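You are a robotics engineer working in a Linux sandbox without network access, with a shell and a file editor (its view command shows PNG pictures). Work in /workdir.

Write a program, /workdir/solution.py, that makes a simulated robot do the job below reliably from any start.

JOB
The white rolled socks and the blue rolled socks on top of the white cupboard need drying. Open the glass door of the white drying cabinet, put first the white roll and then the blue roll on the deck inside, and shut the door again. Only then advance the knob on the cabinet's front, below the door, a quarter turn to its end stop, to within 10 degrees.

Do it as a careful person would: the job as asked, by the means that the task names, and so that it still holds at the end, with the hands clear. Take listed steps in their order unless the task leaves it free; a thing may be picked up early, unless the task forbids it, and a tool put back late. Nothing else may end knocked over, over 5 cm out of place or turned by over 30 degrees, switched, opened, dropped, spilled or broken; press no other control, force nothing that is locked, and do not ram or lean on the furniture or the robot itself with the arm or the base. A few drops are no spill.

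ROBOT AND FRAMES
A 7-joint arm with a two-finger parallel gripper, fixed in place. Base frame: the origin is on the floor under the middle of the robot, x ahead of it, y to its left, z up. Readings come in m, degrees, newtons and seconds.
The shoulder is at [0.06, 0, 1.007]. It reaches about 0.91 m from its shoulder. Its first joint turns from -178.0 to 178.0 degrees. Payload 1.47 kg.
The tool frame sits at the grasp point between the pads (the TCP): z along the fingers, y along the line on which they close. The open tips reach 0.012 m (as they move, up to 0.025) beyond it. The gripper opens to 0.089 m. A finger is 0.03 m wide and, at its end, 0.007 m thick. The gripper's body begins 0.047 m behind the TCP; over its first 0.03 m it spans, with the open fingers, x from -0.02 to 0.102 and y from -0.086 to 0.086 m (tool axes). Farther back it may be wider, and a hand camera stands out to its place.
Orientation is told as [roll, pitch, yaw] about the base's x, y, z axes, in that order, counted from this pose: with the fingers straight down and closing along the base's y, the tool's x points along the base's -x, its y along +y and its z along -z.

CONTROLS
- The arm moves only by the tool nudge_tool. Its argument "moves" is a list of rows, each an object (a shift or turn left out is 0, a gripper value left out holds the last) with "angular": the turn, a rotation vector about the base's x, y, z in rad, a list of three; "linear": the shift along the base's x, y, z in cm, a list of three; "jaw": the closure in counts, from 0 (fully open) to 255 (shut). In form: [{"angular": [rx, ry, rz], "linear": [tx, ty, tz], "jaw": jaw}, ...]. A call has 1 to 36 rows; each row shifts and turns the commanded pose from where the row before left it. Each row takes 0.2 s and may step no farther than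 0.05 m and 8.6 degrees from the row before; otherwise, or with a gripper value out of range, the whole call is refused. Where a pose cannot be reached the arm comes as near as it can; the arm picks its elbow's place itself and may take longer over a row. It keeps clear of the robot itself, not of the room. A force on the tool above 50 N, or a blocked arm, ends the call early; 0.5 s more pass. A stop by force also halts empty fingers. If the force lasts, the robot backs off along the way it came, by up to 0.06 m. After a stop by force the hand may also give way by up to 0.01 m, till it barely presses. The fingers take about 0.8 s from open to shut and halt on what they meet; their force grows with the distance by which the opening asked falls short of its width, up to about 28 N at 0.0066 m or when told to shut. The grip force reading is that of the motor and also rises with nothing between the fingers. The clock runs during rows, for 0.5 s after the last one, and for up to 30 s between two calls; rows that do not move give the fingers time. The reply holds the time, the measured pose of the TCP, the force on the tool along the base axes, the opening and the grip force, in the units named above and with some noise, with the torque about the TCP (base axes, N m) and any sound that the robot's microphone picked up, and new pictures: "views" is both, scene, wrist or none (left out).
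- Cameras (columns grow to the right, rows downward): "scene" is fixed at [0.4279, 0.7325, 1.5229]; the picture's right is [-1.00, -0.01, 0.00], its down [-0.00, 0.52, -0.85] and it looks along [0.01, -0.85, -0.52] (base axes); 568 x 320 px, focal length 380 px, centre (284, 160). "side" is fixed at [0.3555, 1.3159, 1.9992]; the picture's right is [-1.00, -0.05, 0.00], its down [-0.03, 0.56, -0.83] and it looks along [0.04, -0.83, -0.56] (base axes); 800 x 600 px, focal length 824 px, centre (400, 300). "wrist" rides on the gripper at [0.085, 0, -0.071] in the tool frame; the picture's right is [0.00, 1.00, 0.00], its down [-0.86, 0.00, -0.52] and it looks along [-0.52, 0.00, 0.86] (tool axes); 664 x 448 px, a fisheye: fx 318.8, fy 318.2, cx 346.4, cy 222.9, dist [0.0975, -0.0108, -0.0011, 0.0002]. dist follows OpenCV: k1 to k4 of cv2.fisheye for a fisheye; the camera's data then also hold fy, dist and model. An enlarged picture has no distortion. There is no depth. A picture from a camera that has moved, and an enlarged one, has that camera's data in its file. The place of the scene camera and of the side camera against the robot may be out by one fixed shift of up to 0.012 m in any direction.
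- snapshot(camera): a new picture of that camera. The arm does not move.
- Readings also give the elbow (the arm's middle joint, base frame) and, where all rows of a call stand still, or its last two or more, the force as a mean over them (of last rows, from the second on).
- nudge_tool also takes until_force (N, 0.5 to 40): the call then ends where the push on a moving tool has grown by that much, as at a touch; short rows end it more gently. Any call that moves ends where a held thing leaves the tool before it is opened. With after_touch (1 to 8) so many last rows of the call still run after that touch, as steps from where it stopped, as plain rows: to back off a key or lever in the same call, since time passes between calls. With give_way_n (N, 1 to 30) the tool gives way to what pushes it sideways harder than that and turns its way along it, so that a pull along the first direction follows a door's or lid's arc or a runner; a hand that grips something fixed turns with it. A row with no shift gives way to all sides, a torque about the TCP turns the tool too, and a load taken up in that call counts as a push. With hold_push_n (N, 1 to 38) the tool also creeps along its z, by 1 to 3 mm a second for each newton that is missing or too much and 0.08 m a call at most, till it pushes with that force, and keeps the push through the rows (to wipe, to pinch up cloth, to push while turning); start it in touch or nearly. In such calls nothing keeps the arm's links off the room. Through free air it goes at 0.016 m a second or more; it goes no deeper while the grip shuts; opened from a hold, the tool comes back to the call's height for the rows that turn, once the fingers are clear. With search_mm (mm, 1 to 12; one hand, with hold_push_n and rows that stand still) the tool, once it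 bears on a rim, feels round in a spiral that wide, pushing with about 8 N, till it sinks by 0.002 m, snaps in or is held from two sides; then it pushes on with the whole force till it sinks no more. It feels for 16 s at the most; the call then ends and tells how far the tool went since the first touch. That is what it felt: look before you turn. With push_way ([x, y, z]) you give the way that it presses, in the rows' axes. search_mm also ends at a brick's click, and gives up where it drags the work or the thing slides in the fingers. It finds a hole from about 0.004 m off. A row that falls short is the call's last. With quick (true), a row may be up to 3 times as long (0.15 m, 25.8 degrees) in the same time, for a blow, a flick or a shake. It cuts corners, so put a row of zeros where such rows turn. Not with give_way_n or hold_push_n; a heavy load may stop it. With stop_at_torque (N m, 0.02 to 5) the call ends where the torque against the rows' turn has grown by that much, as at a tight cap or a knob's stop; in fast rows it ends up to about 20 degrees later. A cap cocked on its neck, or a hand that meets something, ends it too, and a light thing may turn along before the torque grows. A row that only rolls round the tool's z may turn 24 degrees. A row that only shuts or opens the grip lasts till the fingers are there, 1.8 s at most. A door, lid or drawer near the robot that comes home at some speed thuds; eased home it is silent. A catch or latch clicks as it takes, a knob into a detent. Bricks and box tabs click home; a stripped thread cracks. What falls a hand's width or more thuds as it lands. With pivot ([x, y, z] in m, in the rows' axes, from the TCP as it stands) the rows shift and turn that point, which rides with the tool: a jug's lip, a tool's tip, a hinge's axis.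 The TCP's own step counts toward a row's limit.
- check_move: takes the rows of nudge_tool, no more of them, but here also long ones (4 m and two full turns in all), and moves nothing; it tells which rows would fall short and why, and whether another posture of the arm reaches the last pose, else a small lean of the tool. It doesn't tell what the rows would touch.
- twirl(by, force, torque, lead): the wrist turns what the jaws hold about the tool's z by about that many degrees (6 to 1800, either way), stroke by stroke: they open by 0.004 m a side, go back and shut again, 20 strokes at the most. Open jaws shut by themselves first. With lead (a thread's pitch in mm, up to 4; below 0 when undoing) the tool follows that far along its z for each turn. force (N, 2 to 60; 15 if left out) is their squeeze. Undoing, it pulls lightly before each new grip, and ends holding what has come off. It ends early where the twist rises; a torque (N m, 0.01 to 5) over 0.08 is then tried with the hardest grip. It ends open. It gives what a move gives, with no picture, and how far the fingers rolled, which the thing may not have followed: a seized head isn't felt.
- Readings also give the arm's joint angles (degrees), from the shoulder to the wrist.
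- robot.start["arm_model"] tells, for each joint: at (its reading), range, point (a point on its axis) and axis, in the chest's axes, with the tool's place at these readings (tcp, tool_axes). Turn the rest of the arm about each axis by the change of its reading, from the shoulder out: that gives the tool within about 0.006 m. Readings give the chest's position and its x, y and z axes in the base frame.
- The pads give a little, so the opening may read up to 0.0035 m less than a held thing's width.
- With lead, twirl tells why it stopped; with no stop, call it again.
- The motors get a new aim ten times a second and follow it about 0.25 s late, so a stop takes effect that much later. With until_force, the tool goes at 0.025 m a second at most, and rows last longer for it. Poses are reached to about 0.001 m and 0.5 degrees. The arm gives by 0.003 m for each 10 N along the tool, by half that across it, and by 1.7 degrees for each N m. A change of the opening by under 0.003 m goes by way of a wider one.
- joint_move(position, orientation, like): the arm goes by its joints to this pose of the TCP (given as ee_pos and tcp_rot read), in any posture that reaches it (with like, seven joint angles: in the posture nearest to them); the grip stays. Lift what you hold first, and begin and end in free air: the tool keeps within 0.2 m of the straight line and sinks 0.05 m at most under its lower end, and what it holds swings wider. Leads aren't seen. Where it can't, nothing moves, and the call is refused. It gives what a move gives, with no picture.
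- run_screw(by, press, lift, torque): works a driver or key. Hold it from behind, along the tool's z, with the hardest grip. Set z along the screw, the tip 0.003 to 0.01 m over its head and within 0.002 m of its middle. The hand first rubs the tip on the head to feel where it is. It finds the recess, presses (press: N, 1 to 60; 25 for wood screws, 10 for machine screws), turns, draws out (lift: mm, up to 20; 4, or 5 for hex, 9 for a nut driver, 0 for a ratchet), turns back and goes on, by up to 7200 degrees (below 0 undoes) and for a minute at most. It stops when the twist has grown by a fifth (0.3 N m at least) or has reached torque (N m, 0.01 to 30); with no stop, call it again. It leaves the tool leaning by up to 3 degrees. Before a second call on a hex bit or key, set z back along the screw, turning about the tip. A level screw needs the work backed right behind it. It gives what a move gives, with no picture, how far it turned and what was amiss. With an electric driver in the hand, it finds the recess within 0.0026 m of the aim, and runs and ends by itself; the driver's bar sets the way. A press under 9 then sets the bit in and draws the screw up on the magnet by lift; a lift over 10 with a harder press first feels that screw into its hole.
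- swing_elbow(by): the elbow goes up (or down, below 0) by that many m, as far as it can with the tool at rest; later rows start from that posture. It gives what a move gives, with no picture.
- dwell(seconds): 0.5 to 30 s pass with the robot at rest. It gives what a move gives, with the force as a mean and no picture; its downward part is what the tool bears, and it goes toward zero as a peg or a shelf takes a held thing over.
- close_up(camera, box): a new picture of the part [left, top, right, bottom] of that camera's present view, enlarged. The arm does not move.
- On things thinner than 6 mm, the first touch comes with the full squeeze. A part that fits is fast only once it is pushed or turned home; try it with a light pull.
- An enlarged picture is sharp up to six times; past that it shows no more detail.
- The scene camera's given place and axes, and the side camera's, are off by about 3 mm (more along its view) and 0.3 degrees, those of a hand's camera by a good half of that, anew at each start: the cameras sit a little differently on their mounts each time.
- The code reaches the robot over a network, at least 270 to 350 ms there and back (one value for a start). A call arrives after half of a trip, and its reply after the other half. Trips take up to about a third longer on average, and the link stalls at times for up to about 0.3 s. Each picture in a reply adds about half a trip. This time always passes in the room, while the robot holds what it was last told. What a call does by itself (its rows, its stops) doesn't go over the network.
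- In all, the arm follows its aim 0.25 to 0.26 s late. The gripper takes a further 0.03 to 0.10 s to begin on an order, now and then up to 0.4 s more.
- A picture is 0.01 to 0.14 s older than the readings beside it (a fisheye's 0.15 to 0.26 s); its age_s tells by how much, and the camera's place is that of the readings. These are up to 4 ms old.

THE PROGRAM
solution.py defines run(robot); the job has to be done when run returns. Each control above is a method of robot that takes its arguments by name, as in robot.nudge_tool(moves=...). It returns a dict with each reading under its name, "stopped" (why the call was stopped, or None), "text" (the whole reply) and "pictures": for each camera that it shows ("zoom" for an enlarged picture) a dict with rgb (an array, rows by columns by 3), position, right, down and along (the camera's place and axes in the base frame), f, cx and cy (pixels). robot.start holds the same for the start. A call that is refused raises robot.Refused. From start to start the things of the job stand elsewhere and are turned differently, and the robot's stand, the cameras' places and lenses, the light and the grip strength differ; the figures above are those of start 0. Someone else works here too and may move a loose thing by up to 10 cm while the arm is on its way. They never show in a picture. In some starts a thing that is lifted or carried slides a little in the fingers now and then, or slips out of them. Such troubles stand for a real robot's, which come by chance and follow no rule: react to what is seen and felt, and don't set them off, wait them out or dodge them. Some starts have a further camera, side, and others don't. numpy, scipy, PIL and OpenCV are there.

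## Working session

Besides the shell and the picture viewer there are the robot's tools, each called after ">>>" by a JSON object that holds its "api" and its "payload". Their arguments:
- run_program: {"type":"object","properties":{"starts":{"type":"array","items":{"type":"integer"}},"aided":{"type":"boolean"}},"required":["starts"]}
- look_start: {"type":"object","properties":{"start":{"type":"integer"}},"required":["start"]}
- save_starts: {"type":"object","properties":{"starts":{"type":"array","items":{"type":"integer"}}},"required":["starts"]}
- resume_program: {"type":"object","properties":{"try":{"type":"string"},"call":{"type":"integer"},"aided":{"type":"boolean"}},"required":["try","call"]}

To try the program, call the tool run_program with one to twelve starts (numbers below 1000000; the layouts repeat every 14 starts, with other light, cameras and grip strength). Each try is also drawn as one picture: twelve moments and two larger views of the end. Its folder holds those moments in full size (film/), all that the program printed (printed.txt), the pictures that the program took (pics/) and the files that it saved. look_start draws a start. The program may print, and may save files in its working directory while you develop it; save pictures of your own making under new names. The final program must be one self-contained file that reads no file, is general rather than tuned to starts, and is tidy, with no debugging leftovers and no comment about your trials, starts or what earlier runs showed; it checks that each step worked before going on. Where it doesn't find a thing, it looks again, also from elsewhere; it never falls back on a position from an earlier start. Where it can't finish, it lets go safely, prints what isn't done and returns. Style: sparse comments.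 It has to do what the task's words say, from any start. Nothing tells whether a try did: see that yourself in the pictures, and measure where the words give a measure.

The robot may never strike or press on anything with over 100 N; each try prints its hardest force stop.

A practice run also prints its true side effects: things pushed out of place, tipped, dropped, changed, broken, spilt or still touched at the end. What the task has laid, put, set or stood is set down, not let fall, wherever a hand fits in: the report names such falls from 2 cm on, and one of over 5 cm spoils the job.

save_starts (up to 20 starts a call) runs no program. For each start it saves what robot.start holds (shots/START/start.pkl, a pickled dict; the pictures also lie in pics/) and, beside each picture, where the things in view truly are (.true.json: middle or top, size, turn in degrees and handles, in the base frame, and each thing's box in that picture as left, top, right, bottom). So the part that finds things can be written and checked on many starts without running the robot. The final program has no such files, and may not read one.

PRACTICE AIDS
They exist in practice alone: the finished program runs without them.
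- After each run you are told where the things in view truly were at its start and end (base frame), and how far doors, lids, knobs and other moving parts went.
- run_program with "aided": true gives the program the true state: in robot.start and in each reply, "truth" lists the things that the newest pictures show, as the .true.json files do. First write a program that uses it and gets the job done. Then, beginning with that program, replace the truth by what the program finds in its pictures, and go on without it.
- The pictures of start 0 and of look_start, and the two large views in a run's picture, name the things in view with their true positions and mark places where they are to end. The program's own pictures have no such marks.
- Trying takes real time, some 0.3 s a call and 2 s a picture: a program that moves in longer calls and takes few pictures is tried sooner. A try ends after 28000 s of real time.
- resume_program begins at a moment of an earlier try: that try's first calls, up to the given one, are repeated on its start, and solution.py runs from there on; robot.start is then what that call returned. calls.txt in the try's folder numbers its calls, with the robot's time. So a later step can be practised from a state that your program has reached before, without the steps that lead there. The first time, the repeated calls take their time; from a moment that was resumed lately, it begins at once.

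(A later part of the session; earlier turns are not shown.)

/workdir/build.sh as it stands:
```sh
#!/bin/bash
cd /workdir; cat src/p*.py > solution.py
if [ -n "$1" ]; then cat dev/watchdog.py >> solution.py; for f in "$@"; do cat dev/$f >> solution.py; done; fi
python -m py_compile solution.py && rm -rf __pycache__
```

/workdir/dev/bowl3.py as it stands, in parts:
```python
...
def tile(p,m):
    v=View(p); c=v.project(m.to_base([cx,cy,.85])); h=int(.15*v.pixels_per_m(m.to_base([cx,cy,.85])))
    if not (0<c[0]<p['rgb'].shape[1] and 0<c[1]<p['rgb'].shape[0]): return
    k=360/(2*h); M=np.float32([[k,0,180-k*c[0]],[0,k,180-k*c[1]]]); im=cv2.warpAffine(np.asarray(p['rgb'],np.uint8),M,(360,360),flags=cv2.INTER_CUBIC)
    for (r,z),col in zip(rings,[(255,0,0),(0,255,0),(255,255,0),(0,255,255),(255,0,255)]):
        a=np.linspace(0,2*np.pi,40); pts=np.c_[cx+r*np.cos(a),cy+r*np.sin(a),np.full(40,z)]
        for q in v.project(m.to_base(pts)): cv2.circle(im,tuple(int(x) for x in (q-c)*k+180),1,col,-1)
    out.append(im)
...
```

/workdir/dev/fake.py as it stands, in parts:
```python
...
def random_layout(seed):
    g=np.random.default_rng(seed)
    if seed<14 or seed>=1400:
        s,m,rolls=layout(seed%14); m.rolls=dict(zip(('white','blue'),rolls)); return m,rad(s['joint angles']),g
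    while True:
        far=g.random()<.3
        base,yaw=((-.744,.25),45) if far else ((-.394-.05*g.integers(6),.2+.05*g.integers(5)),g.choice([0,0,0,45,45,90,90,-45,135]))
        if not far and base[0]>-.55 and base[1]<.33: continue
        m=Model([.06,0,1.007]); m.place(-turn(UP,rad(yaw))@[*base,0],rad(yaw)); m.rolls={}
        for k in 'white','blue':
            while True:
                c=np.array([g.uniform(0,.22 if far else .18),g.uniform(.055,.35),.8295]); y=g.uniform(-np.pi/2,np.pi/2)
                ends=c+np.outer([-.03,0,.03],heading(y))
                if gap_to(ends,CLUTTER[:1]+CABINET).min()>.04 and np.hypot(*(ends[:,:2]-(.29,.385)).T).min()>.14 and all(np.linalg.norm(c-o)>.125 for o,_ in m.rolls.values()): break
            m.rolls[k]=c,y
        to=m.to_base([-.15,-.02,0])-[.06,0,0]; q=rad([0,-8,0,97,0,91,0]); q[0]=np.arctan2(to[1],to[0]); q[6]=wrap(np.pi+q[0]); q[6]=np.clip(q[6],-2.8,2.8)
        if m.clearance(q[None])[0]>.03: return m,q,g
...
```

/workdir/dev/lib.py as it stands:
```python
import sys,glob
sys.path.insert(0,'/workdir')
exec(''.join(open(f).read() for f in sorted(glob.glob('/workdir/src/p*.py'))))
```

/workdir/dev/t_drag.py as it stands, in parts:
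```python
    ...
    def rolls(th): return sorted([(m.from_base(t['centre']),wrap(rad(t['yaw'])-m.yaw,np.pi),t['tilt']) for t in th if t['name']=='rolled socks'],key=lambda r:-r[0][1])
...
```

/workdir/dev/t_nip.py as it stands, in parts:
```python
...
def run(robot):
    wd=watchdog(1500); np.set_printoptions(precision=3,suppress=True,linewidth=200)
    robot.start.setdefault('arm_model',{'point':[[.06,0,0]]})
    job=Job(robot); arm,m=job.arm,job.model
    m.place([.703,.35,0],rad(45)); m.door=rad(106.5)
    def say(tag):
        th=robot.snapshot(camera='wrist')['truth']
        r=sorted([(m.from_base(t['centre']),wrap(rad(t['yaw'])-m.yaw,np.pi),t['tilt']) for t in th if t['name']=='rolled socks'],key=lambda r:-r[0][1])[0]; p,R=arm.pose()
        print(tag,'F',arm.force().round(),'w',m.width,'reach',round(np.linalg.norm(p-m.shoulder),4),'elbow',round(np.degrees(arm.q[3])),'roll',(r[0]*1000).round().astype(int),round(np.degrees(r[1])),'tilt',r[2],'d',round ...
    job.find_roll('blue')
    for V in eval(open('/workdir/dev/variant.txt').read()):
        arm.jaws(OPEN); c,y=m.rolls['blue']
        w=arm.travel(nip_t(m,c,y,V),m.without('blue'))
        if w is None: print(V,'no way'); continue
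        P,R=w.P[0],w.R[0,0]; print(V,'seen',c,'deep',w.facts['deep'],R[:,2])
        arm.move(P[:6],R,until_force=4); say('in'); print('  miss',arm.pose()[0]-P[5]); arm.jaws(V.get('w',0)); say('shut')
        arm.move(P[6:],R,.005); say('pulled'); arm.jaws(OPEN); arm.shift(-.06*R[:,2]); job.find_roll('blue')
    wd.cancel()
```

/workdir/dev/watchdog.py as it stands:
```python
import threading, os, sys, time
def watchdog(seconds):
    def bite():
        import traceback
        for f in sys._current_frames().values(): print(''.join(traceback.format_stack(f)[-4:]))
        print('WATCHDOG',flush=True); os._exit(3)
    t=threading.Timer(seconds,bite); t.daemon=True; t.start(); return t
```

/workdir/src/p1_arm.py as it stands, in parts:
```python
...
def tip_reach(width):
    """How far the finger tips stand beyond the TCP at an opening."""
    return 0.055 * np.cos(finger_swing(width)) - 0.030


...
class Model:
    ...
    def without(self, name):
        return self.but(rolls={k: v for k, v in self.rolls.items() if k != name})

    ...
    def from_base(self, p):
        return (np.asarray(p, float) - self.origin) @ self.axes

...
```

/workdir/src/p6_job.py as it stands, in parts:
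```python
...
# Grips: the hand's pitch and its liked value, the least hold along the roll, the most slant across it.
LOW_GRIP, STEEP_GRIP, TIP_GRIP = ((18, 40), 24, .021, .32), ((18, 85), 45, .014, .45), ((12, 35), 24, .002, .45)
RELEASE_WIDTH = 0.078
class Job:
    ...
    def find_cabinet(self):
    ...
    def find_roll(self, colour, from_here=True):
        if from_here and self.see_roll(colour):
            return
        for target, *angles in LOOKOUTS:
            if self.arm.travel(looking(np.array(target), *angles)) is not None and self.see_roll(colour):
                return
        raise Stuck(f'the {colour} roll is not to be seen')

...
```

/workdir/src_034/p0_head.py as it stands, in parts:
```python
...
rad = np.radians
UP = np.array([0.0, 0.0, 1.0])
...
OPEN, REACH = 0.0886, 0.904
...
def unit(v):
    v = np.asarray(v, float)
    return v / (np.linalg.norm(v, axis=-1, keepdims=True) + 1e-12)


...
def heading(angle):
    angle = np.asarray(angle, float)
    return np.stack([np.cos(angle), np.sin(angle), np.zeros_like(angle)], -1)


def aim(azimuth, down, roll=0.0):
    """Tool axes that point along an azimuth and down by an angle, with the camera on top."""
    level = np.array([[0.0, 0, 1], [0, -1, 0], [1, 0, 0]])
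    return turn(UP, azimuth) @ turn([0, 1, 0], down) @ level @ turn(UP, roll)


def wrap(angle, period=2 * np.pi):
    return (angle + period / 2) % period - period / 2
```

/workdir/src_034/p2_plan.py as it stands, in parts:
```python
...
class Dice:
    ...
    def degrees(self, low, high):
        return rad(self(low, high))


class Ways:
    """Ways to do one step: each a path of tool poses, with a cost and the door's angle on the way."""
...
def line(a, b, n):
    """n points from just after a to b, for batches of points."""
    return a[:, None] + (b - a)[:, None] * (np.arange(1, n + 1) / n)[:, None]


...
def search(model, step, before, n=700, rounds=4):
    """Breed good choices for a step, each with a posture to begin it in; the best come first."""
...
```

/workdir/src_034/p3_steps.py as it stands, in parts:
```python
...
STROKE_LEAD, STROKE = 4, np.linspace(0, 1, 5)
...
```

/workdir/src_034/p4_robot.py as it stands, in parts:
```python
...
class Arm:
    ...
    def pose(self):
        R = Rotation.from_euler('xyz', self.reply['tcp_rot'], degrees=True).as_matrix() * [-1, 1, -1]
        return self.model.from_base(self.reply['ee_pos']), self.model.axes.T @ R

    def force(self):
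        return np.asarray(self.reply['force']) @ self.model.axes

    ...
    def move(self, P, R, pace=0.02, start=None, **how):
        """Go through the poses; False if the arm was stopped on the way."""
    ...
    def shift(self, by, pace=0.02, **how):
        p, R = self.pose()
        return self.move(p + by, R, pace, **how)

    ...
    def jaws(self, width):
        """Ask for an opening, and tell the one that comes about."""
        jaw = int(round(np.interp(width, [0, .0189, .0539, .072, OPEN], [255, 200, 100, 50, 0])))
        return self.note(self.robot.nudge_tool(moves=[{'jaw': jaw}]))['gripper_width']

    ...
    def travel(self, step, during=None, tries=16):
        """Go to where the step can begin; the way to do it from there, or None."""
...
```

>>> {"api": "resume_program", "payload": {"try": "034_start219", "call": 91, "aided": true}}

```text
start 219: the program ran to its end; ended at 286 s after 20 calls; force stops 0; side effects: none; picture: runs/036_start219/film.png
truly, at the start (base frame, m): shoe dryer door middle [0.836, 0.225, 0.985], turned to 0.0 degrees (shut 0.0, open 110.0); rolled socks middle [0.59, 0.547, 0.83], turned -82.0 degrees; rolled socks middle [0.732, 0.623, 0.83], turned -138.0 degrees; shoe dryer knob middle [0.869, 0.172, 0.829], turned to 0.0 degrees (shut 0.0, open 90.0)
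truly, at the end (base frame, m): shoe dryer door middle [0.546, 0.256, 0.985], turned to 106.5 degrees (shut 0.0, open 110.0); rolled socks middle [0.938, 0.253, 0.894], turned -155.0 degrees; rolled socks middle [0.682, 0.739, 0.83], turned -164.0 degrees; shoe dryer knob middle [0.869, 0.172, 0.829], turned to 0.0 degrees (shut 0.0, open 90.0); brown polish lid middle [0.385, 0.697, 0.819], turned -45.0 degrees; brown shoe polish tin middle [0.385, 0.697, 0.81], turned -45.0 degrees; rinsing bowl middle [0.623, 0.851, 0.853], turned -36.0 degrees; nail brush middle [0.424, 0.806, 0.817], turned -51.0 degrees; neutral polish lid middle [0.325, 0.768, 0.819], turned -45.0 degrees; neutral shoe polish tin middle [0.325, 0.768, 0.81], turned -45.0 degrees; shoe drying cabinet cord middle [0.873, 0.687, 0.825]; top left shoe care cupboard drawer middle [0.415, 0.811, 0.63], slid to 0.0 (shut 0.0, open 0.348); shoe drying cabinet plug middle [0.883, 0.769, 0.95], turned -45.0 degrees; sponge middle [0.339, 0.905, 0.816]; measuring jug middle [0.481, 1.004, 0.872], turned 155.0 degrees
truly, parts that move: shoe dryer door turns from 0 (shut) to 110 (open) degrees: 0 at the start, 0 to 106.5 on the way, 106.5 at the end; shoe dryer knob turns from 0 (shut) to 90 (open) degrees: 0 at the start, 0 to 0 on the way, 0 at the end; top left shoe care cupboard drawer slides from 0 (shut) to 348 (open) mm: 0 at the start, 0 to 0 on the way, 0 at the end
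{'deep': (0.004, 0.02), 'pull': 0.012} seen [0.237 0.29  0.83 ] deep [0.014] [ 0.882 -0.036 -0.47 ]
in F [-0. -0. -1.] w 0.0886 reach 0.9059 elbow 30 roll [237 285 831] -2 tilt 16 d 0.959
  miss [0.    0.001 0.   ]
shut F [-1. -1. -0.] w 0.0001 reach 0.9058 elbow 30 roll [261 291 830] -29 tilt 1 d 0.983
pulled F [ 0.  1. -0.] w 0.0001 reach 0.8937 elbow 46 roll [260 290 830] -29 tilt 0 d 0.982
{'deep': (0.0085, 0.009), 'pull': 0.012} no way
{'deep': (0.006, 0.0065), 'pull': 0.012} no way
{'deep': (0.004, 0.0045), 'pull': 0.012} no way
{'deep': (0.002, 0.0025), 'pull': 0.012} no way
{'deep': (0.004, 0.0045), 'pull': 0.012, 'w': 0.044} no way
```

```bash
cd /workdir; sed -i "s/'w',m.width,/'w',m.width,'grip',arm.reply['grip_force'],/; s/arm.jaws(V.get('w',0)); say('shut')/[(arm.jaws(w_),say(f'shut {w_}')) for w_ in V.get('w',[0])]/" dev/t_nip.py; echo "[dict(deep=(.004,.02),pull=.012,w=[.064,.06,.056,.052]),dict(deep=(.0105,.011),pull=.012,w=[.052]),dict(deep=(.008,.0085),pull=.012,w=[.052]),dict(deep=(.006,.0065),pull=.012,w=[.052]),dict(deep=(.004,.0045),pull=.012,w=[.052])]" > dev/variant.txt; ./build.sh t_nip.py
```

```text
(no output)
```

>>> {"api": "resume_program", "payload": {"try": "034_start219", "call": 91, "aided": true}}

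```text
start 219: the program ran to its end; ended at 289 s after 25 calls; force stops 0; side effects: none; picture: runs/037_start219/film.png
truly, at the start (base frame, m): shoe dryer door middle [0.836, 0.225, 0.985], turned to 0.0 degrees (shut 0.0, open 110.0); rolled socks middle [0.59, 0.547, 0.83], turned -82.0 degrees; rolled socks middle [0.732, 0.623, 0.83], turned -138.0 degrees; shoe dryer knob middle [0.869, 0.172, 0.829], turned to 0.0 degrees (shut 0.0, open 90.0)
truly, at the end (base frame, m): shoe dryer door middle [0.546, 0.256, 0.985], turned to 106.5 degrees (shut 0.0, open 110.0); rolled socks middle [0.938, 0.253, 0.894], turned -155.0 degrees; rolled socks middle [0.676, 0.727, 0.83], turned -143.0 degrees; shoe dryer knob middle [0.869, 0.172, 0.829], turned to 0.0 degrees (shut 0.0, open 90.0); rinsing bowl middle [0.622, 0.836, 0.853], turned -44.0 degrees; brown polish lid middle [0.385, 0.697, 0.819], turned -45.0 degrees; brown shoe polish tin middle [0.385, 0.697, 0.81], turned -45.0 degrees; nail brush middle [0.424, 0.806, 0.817], turned -51.0 degrees; neutral polish lid middle [0.325, 0.768, 0.819], turned -45.0 degrees; neutral shoe polish tin middle [0.325, 0.768, 0.81], turned -45.0 degrees; shoe drying cabinet cord middle [0.873, 0.687, 0.825]; shoe drying cabinet plug middle [0.883, 0.769, 0.95], turned -45.0 degrees; top left shoe care cupboard drawer middle [0.415, 0.811, 0.63], slid to 0.0 (shut 0.0, open 0.348); sponge middle [0.339, 0.905, 0.816]; measuring jug middle [0.481, 1.004, 0.872], turned 155.0 degrees
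truly, parts that move: shoe dryer door turns from 0 (shut) to 110 (open) degrees: 0 at the start, 0 to 106.5 on the way, 106.5 at the end; shoe dryer knob turns from 0 (shut) to 90 (open) degrees: 0 at the start, 0 to 0 on the way, 0 at the end; top left shoe care cupboard drawer slides from 0 (shut) to 348 (open) mm: 0 at the start, 0 to 0 on the way, 0 at the end
{'deep': (0.004, 0.02), 'pull': 0.012, 'w': [0.064, 0.06, 0.056, 0.052]} seen [0.237 0.29  0.83 ] deep [0.014] [ 0.882 -0.036 -0.47 ]
in F [-0. -0. -0.] w 0.0886 grip 0.1 reach 0.9054 elbow 31 roll [237 285 831] -2 tilt 16 d 0.959
  miss [-0.     0.     0.001]
shut 0.064 F [ 1. -1. -0.] w 0.064 grip 0.0 reach 0.9055 elbow 31 roll [243 287 831] -7 tilt 13 d 0.965
shut 0.06 F [-0.  1. -1.] w 0.0598 grip 0.2 reach 0.9055 elbow 31 roll [245 288 831] -9 tilt 13 d 0.967
shut 0.056 F [-0. -0.  1.] w 0.0562 grip 2.5 reach 0.9054 elbow 31 roll [246 288 831] -7 tilt 12 d 0.968
shut 0.052 F [-0. -0.  0.] w 0.0533 grip 4.0 reach 0.9053 elbow 31 roll [247 289 831] -6 tilt 12 d 0.969
pulled F [ 1. -0.  1.] w 0.0516 grip 0.2 reach 0.9001 elbow 40 roll [247 286 830] -8 tilt 0 d 0.969
{'deep': (0.0105, 0.011), 'pull': 0.012, 'w': [0.052]} no way
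{'deep': (0.008, 0.0085), 'pull': 0.012, 'w': [0.052]} no way
{'deep': (0.006, 0.0065), 'pull': 0.012, 'w': [0.052]} no way
{'deep': (0.004, 0.0045), 'pull': 0.012, 'w': [0.052]} no way
```

```bash
cd /workdir; grep -H -A14 "pick .*((12 35)" runs/0{1,2,3}*/log.txt | grep -E "pick|jaws 0 |Slipped|carried|see_roll" | cut -c1-170 | head -50; echo; python - <<'E'
import glob,re
for f in sorted(glob.glob('runs/0[1-3]*/log.txt')):
    L=open(f).read().split('\n')
    for i,l in enumerate(L):
        m=re.search(r'carried raw \[([^\]]*)\]\[([^\]]*)\]',l)
        if m:
            c=[float(x) for x in m[1].split()]; a=[float(x) for x in m[2].split()]
            short=sum(x*y for x,y in zip(c,a))
            if short>.024:
                w=[x for x in L[max(0,i-3):i] if 'jaws' in x]; nxt=[x.strip()[:110] for x in L[i+1:i+30] if 'TOOL' in x or 'Slipped' in x or 'park' in x][:1]
                t=re.search(r'TOOL.*?\].*?\]',' '.join(L[i+1:i+4]))
                print(f[5:-8],f'short {short:.3f}',m[0][12:],w[-1].strip()[-6:] if w else '',t[0] if t else '', 'SLIP' if any('Slipped' in x for x in L[i+1:i+14]) else '')
E
```

```text
runs/018_start104/log.txt:    pick white ((12 35) 24 0.004) @ 72
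runs/018_start104/log.txt-    -> pick = False 
runs/018_start99/log.txt:      pick blue ((12 35) 24 0.004) @ 12
runs/018_start99/log.txt-      -> pick = False 
runs/018_start99/log.txt-  -> jaws 0 = 0.010 
runs/018_start99/log.txt:    pick blue ((12 35) 24 0.004) @ 73
runs/018_start99/log.txt-    -> pick = False 
runs/023_start104/log.txt:    pick white ((12 35) 24 0.004) @ 5
runs/023_start104/log.txt-    -> pick = False 
runs/023_start104/log.txt-      -> jaws 0 = 0.000 
runs/023_start104/log.txt:    pick white ((12 35) 24 0.004) @ 21
runs/023_start104/log.txt-    -> pick = False 
runs/023_start104/log.txt-      -> jaws 0 = 0.000 
runs/035_start219/log.txt:    pick blue ((12 35) 24 0.002 0.450) @ 6
runs/035_start219/log.txt-    -> pick = False 
runs/035_start219/log.txt-    -> see_roll blue = True [0.237 0.291 0.83 ] -1

013_start19 short 0.026 [ 0.003 -0.01   0.026][ 0.443 -0.424  0.79 ]  0.057 TOOL [ 0.005 -0.006  0.03 ] axis [ 0.44  -0.451  0.776] 
013_start26 short 0.028 [ 0.007 -0.009  0.027][ 0.471 -0.426  0.773]  0.056 TOOL [ 0.008 -0.006  0.029] axis [ 0.48  -0.461  0.746] 
013_start27 short 0.039 [ 0.011 -0.014  0.036][ 0.473 -0.424  0.772]  0.050 TOOL [ 0.014 -0.01   0.041] axis [-0.466  0.506 -0.726] 
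018_start103 short 0.033 [ 0.013 -0.012  0.029][ 0.511 -0.415  0.753]  0.053 TOOL [ 0.017 -0.008  0.036] axis [ 0.502 -0.481  0.719] 
018_start93 short 0.029 [ 0.004 -0.005  0.03 ][ 0.406 -0.205  0.89 ]  0.049 TOOL [ 0.009 -0.005  0.034] axis [-0.408  0.239 -0.881] 
018_start94 short 0.025 [ 0.008 -0.008  0.024][ 0.584 -0.377  0.719]  0.057 TOOL [ 0.013 -0.005  0.029] axis [-0.583  0.403 -0.705] 
018_start94 short 0.036 [ 0.007 -0.014  0.034][ 0.408 -0.406  0.818]  0.050 TOOL [ 0.008 -0.008  0.039] axis [ 0.405 -0.466  0.787] 
018_start96 short 0.027 [ 0.006 -0.01   0.027][ 0.519 -0.421  0.744]  0.057 TOOL [ 0.006 -0.006  0.029] axis [ 0.521 -0.48   0.706] 
018_start97 short 0.039 [ 0.014 -0.014  0.034][ 0.485 -0.395  0.78 ]  0.050 TOOL [ 0.017 -0.008  0.036] axis [-0.477  0.456 -0.751] 
032_start206 short 0.039 [ 0.013 -0.006  0.038][ 0.596 -0.162  0.786]  0.049 TOOL [ 0.013 -0.004  0.044] axis [ 0.601 -0.178  0.779] SLIP
032_start206 short 0.037 [ 0.021 -0.012  0.03 ][ 0.76  -0.354  0.545]  0.054 TOOL [ 0.023 -0.008  0.031] axis [ 0.764 -0.387  0.516] 
032_start206 short 0.025 [ 0.004 -0.008  0.024][ 0.414 -0.342  0.844]  0.056 TOOL [ 0.004 -0.005  0.027] axis [ 0.423 -0.352  0.835] 
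033_start303 short 0.032 [ 0.005 -0.009  0.031][ 0.409 -0.27   0.872]  0.050 TOOL [ 0.011 -0.006  0.039] axis [-0.416  0.269 -0.869] 
033_start304 short 0.033 [ 0.008 -0.008  0.032][ 0.434 -0.254  0.864]  0.048 TOOL [-0.044 -0.001  0.065] axis [0.352 0.118 0.929] SLIP
033_start304 short 0.027 [ 0.005 -0.004  0.027][ 0.426 -0.155  0.891]  0.047 TOOL [ 0.007 -0.003  0.034] axis [ 0.426 -0.136  0.894] 
033_start307 short 0.041 [ 0.018 -0.006  0.037][ 0.579 -0.164  0.798]  0.050 TOOL [ 0.02  -0.005  0.041] axis [-0.583  0.18  -0.793] 
033_start314 short 0.028 [ 0.013 -0.011  0.023][ 0.578 -0.424  0.697]  0.049 TOOL [ 0.016 -0.005  0.028] axis [ 0.587 -0.414  0.695] SLIP
033_start317 short 0.038 [0.017 0.007 0.035][0.64  0.248 0.727]  0.053 TOOL [0.02  0.007 0.039] axis [-0.616 -0.344 -0.709] 
033_start317 short 0.032 [ 0.005 -0.004  0.033][ 0.427 -0.111  0.897]  0.049 TOOL [ 0.009 -0.001  0.038] axis [-0.428  0.062 -0.902] 
033_start321 short 0.034 [ 0.003 -0.006  0.035][ 0.387 -0.144  0.911]  0.048 TOOL [ 0.008 -0.004  0.041] axis [-0.388  0.15  -0.909] 
033_start332 short 0.027 [ 0.007 -0.007  0.026][ 0.426 -0.266  0.865]  0.047 TOOL [ 0.01  -0.005  0.033] axis [ 0.429 -0.264  0.864] 
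033_start335 short 0.034 [ 0.011 -0.009  0.033][ 0.571 -0.29   0.768]  0.046 TOOL [ 0.013 -0.007  0.037] axis [-0.572  0.356 -0.739] 
```

```bash
cd /workdir; sed -i 's/((12, 35), 24, .002, .45)/((12, 35), 24, .007, .45)/' src/p6_job.py; cat > dev/t_roll.py <<'E'

def roll_t(model,centre,yaw,V):
    outward=unit((centre-model.shoulder)*[1,1,0]); way=heading(yaw+np.pi/2); way=-way*np.sign(way@outward)
    def step(dice):
        along=dice(-.005,.005); behind=V['behind']
        R=aim(np.arctan2(outward[1],outward[0])+dice.degrees(-10,10),dice.degrees(24,30),rad(V.get('roll',0))*np.sign(dice(-1,1)))
        tips=centre+np.outer(along,heading(yaw))-behind*way+V.get('h',.035-.3*abs(behind))*UP
        stroke=np.tile(V.get('len',.04)*way*STROKE[:,None]-np.outer(.02*STROKE**4,UP),(dice.n,1,1))
        p=tips-tip_reach(0)*R[...,2]; s=p[:,None]+stroke
        lead=line(p+.11*UP-.06*unit(R[...,2]*[1,1,0]),p+.04*UP,STROKE_LEAD)
        return Ways(np.concatenate([lead,p[:,None],s,s[:,-1:]+.06*UP],1),R,abs(along))
    return step

def run(robot):
    wd=watchdog(1500); np.set_printoptions(precision=3,suppress=True,linewidth=200)
    job=Job(robot); arm,m=job.arm,job.model
    job.find_cabinet(); job.find_roll('white',False); job.find_roll('blue')
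    def say(tag):
        th=robot.snapshot(camera='wrist')['truth']
        r=sorted([(m.from_base(t['centre']),wrap(rad(t['yaw'])-m.yaw,np.pi),t['tilt']) for t in th if t['name']=='rolled socks'],key=lambda r:np.linalg.norm(r[0]-m.rolls['blue'][0]))[0]; p,R=arm.pose()
        print(' ',tag,'F',arm.force().round(),'tip',((p+tip_reach(0)*R[:,2])*1000).round().astype(int),'roll',(r[0]*1000).round().astype(int),round(np.degrees(r[1])),'tilt',r[2],flush=True)
    Vs=eval(open('/workdir/dev/variant.txt').read())
    for V in Vs['side' in robot.start['pictures']] if isinstance(Vs,dict) else Vs:
        arm.jaws(0); c,y=m.rolls['blue']
        w=arm.travel(roll_t(m,c,y,V),m.without('blue'))
        if w is None: print(V,'no way'); continue
        P,R=w.P[0],w.R[0,0]; print(V,'seen',c)
        arm.move(P[:STROKE_LEAD],R,until_force=4); say('over'); arm.move(P[STROKE_LEAD],R,.003,until_force=2); say('down')
        P=P[STROKE_LEAD+1:-1]*[1,1,0]+arm.pose()[0]*UP
        arm.move(P,R,V.get('pace',.002),hold_push_n=6,push_way=[0,0,-1]); say('end'); arm.shift(.06*UP-.02*R[:,2]); arm.jaws(OPEN); say('rest'); job.find_roll('blue')
    wd.cancel()
E
echo "[dict(behind=-.012),dict(behind=-.018),dict(behind=-.012,len=.025),dict(behind=-.012,roll=60),dict(behind=-.018,roll=60),dict(behind=-.006),dict(behind=0)]" > dev/variant.txt; ./build.sh t_roll.py
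```

```text
(no output)
```

>>> {"api": "run_program", "payload": {"starts": [2], "aided": true}}

```text
start 2: the program ran to its end; ended at 158 s after 68 calls; force stops 0; side effects: none; picture: runs/038_start2/film.png
truly, at the start (base frame, m): shoe dryer door middle [0.695, 0.155, 0.985], turned to 0.0 degrees (shut 0.0, open 110.0); rolled socks middle [0.484, 0.391, 0.83], turned -24.0 degrees; shoe dryer top [0.812, 0.289, 0.864], turned -45.0 degrees; rolled socks middle [0.518, 0.543, 0.83], turned 130.0 degrees; shoe dryer knob middle [0.728, 0.101, 0.829], turned to 0.0 degrees (shut 0.0, open 90.0)
truly, at the end (base frame, m): shoe dryer door middle [0.695, 0.155, 0.985], turned to 0.0 degrees (shut 0.0, open 110.0); rolled socks middle [0.484, 0.387, 0.83], turned -17.0 degrees; rolled socks middle [0.581, 0.478, 0.83], turned 130.0 degrees; shoe dryer knob middle [0.728, 0.101, 0.829], turned to 0.0 degrees (shut 0.0, open 90.0); rinsing bowl middle [0.481, 0.764, 0.853], turned -45.0 degrees; brown polish lid middle [0.243, 0.627, 0.819], turned -45.0 degrees; brown shoe polish tin middle [0.243, 0.627, 0.81], turned -45.0 degrees; shoe drying cabinet cord middle [0.732, 0.616, 0.825]; nail brush middle [0.283, 0.736, 0.817], turned -51.0 degrees; shoe drying cabinet plug middle [0.741, 0.699, 0.95], turned -45.0 degrees; neutral polish lid middle [0.184, 0.697, 0.819], turned -45.0 degrees; neutral shoe polish tin middle [0.184, 0.697, 0.81], turned -45.0 degrees; shoe drying cabinet middle [0.814, 0.292, 0.951], turned -45.0 degrees; top left shoe care cupboard drawer middle [0.273, 0.74, 0.63], slid to 0.0 (shut 0.0, open 0.348); sponge middle [0.198, 0.834, 0.816]; measuring jug middle [0.339, 0.934, 0.872], turned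 155.0 degrees
truly, parts that move: shoe dryer door turns from 0 (shut) to 110 (open) degrees: 0 at the start, 0 to 0 on the way, 0 at the end; shoe dryer knob turns from 0 (shut) to 90 (open) degrees: 0 at the start, 0 to 0 on the way, 0 at the end; top left shoe care cupboard drawer slides from 0 (shut) to 348 (open) mm: 0 at the start, 0 to 0 on the way, 0 at the end; shoe care cupboard door turns from 0 (shut) to 108 (open) degrees: 0 at the start, 0 to 0 on the way, 0 at the end
{'behind': -0.012} seen [0.16  0.217 0.83 ]
  over F [-1. -0.  1.] tip [150 217 901] roll [157 216 830] 85 tilt 0
  down F [-0.  1.  0.] tip [148 221 868] roll [157 216 830] 85 tilt 0
  end F [ 0. -0.  0.] tip [106 222 813] roll [162 214 830] 85 tilt 0
  rest F [-0. -0. -0.] tip [ 90 223 882] roll [162 214 830] 85 tilt 0
{'behind': -0.018} seen [0.166 0.214 0.83 ]
  over F [ 0. -1. -0.] tip [148 217 899] roll [162 214 830] 85 tilt 0
  down F [-0.  0. -0.] tip [148 217 866] roll [162 214 830] 85 tilt 0
  end F [1. 1. 3.] tip [109 219 813] roll [164 214 830] 85 tilt 0
  rest F [-0.  1. -1.] tip [ 89 220 881] roll [164 214 830] 85 tilt 0
{'behind': -0.012, 'len': 0.025} seen [0.169 0.214 0.83 ]
  over F [1. 1. 1.] tip [156 214 902] roll [164 214 830] 85 tilt 0
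  down F [ 0. -1.  0.] tip [157 216 869] roll [164 214 830] 85 tilt 0
  end F [-1.  1. -1.] tip [132 218 831] roll [184 212 831] 85 tilt 19
  rest F [0. 0. 0.] tip [114 220 901] roll [184 212 831] 85 tilt 19
{'behind': -0.012, 'roll': 60} seen [0.188 0.212 0.83 ]
  over F [ 0. -0. -0.] tip [177 219 902] roll [184 212 831] 85 tilt 19
  down F [-0.  1.  0.] tip [176 218 869] roll [184 212 831] 85 tilt 19
  end F [ 0. -0. -0.] tip [138 222 824] roll [178 212 830] 85 tilt 0
  rest F [-0.  0. -0.] tip [120 223 895] roll [156 126 830] 85 tilt 0
{'behind': -0.018, 'roll': 60} no way
{'behind': -0.006} no way
{'behind': 0} no way
```

```bash
cd /workdir; cat dev/sum.py; sed -i 's/CLUTTER\[:1\]+CABINET/CLUTTER[3:5]+CABINET/' dev/fake.py; ./build.sh log.py
```

```text
import sys,glob,re,pickle,numpy as np
for d in sorted(glob.glob(f'/workdir/runs/{sys.argv[1]}_start*'),key=lambda d:int(d.split('start')[-1])):
    try: t=open(d+'/log.txt').read()
    except OSError: print(d,'no log'); continue
    n=int(d.split('start')[-1]); c=lambda k:t.count(k)
    h=re.search(r'hinge err (.*)',t); F=[float(x) for x in re.findall(r' F ([\d.]+) w',t)]
    print(f"{n:6d} L{n%14:<2d} {h.group(1) if h else ''} noroute {c('NO ROUTE')} noway {c('NO WAY')} broke {c('broke off')} grasp {c('travel grasping')} swing {c('travel swinging')} stow {c('travel stowing')} park {c('travel parking')} knob {c('travel turning')} looks {c('travel looking')} slip {c('travel Slipped')+c('!! pick Slipped')} unseen {len(re.findall('see_roll [a-z]+ = False',t))} Fmax {max(F+[0])} {t.splitlines()[-1]}")
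```

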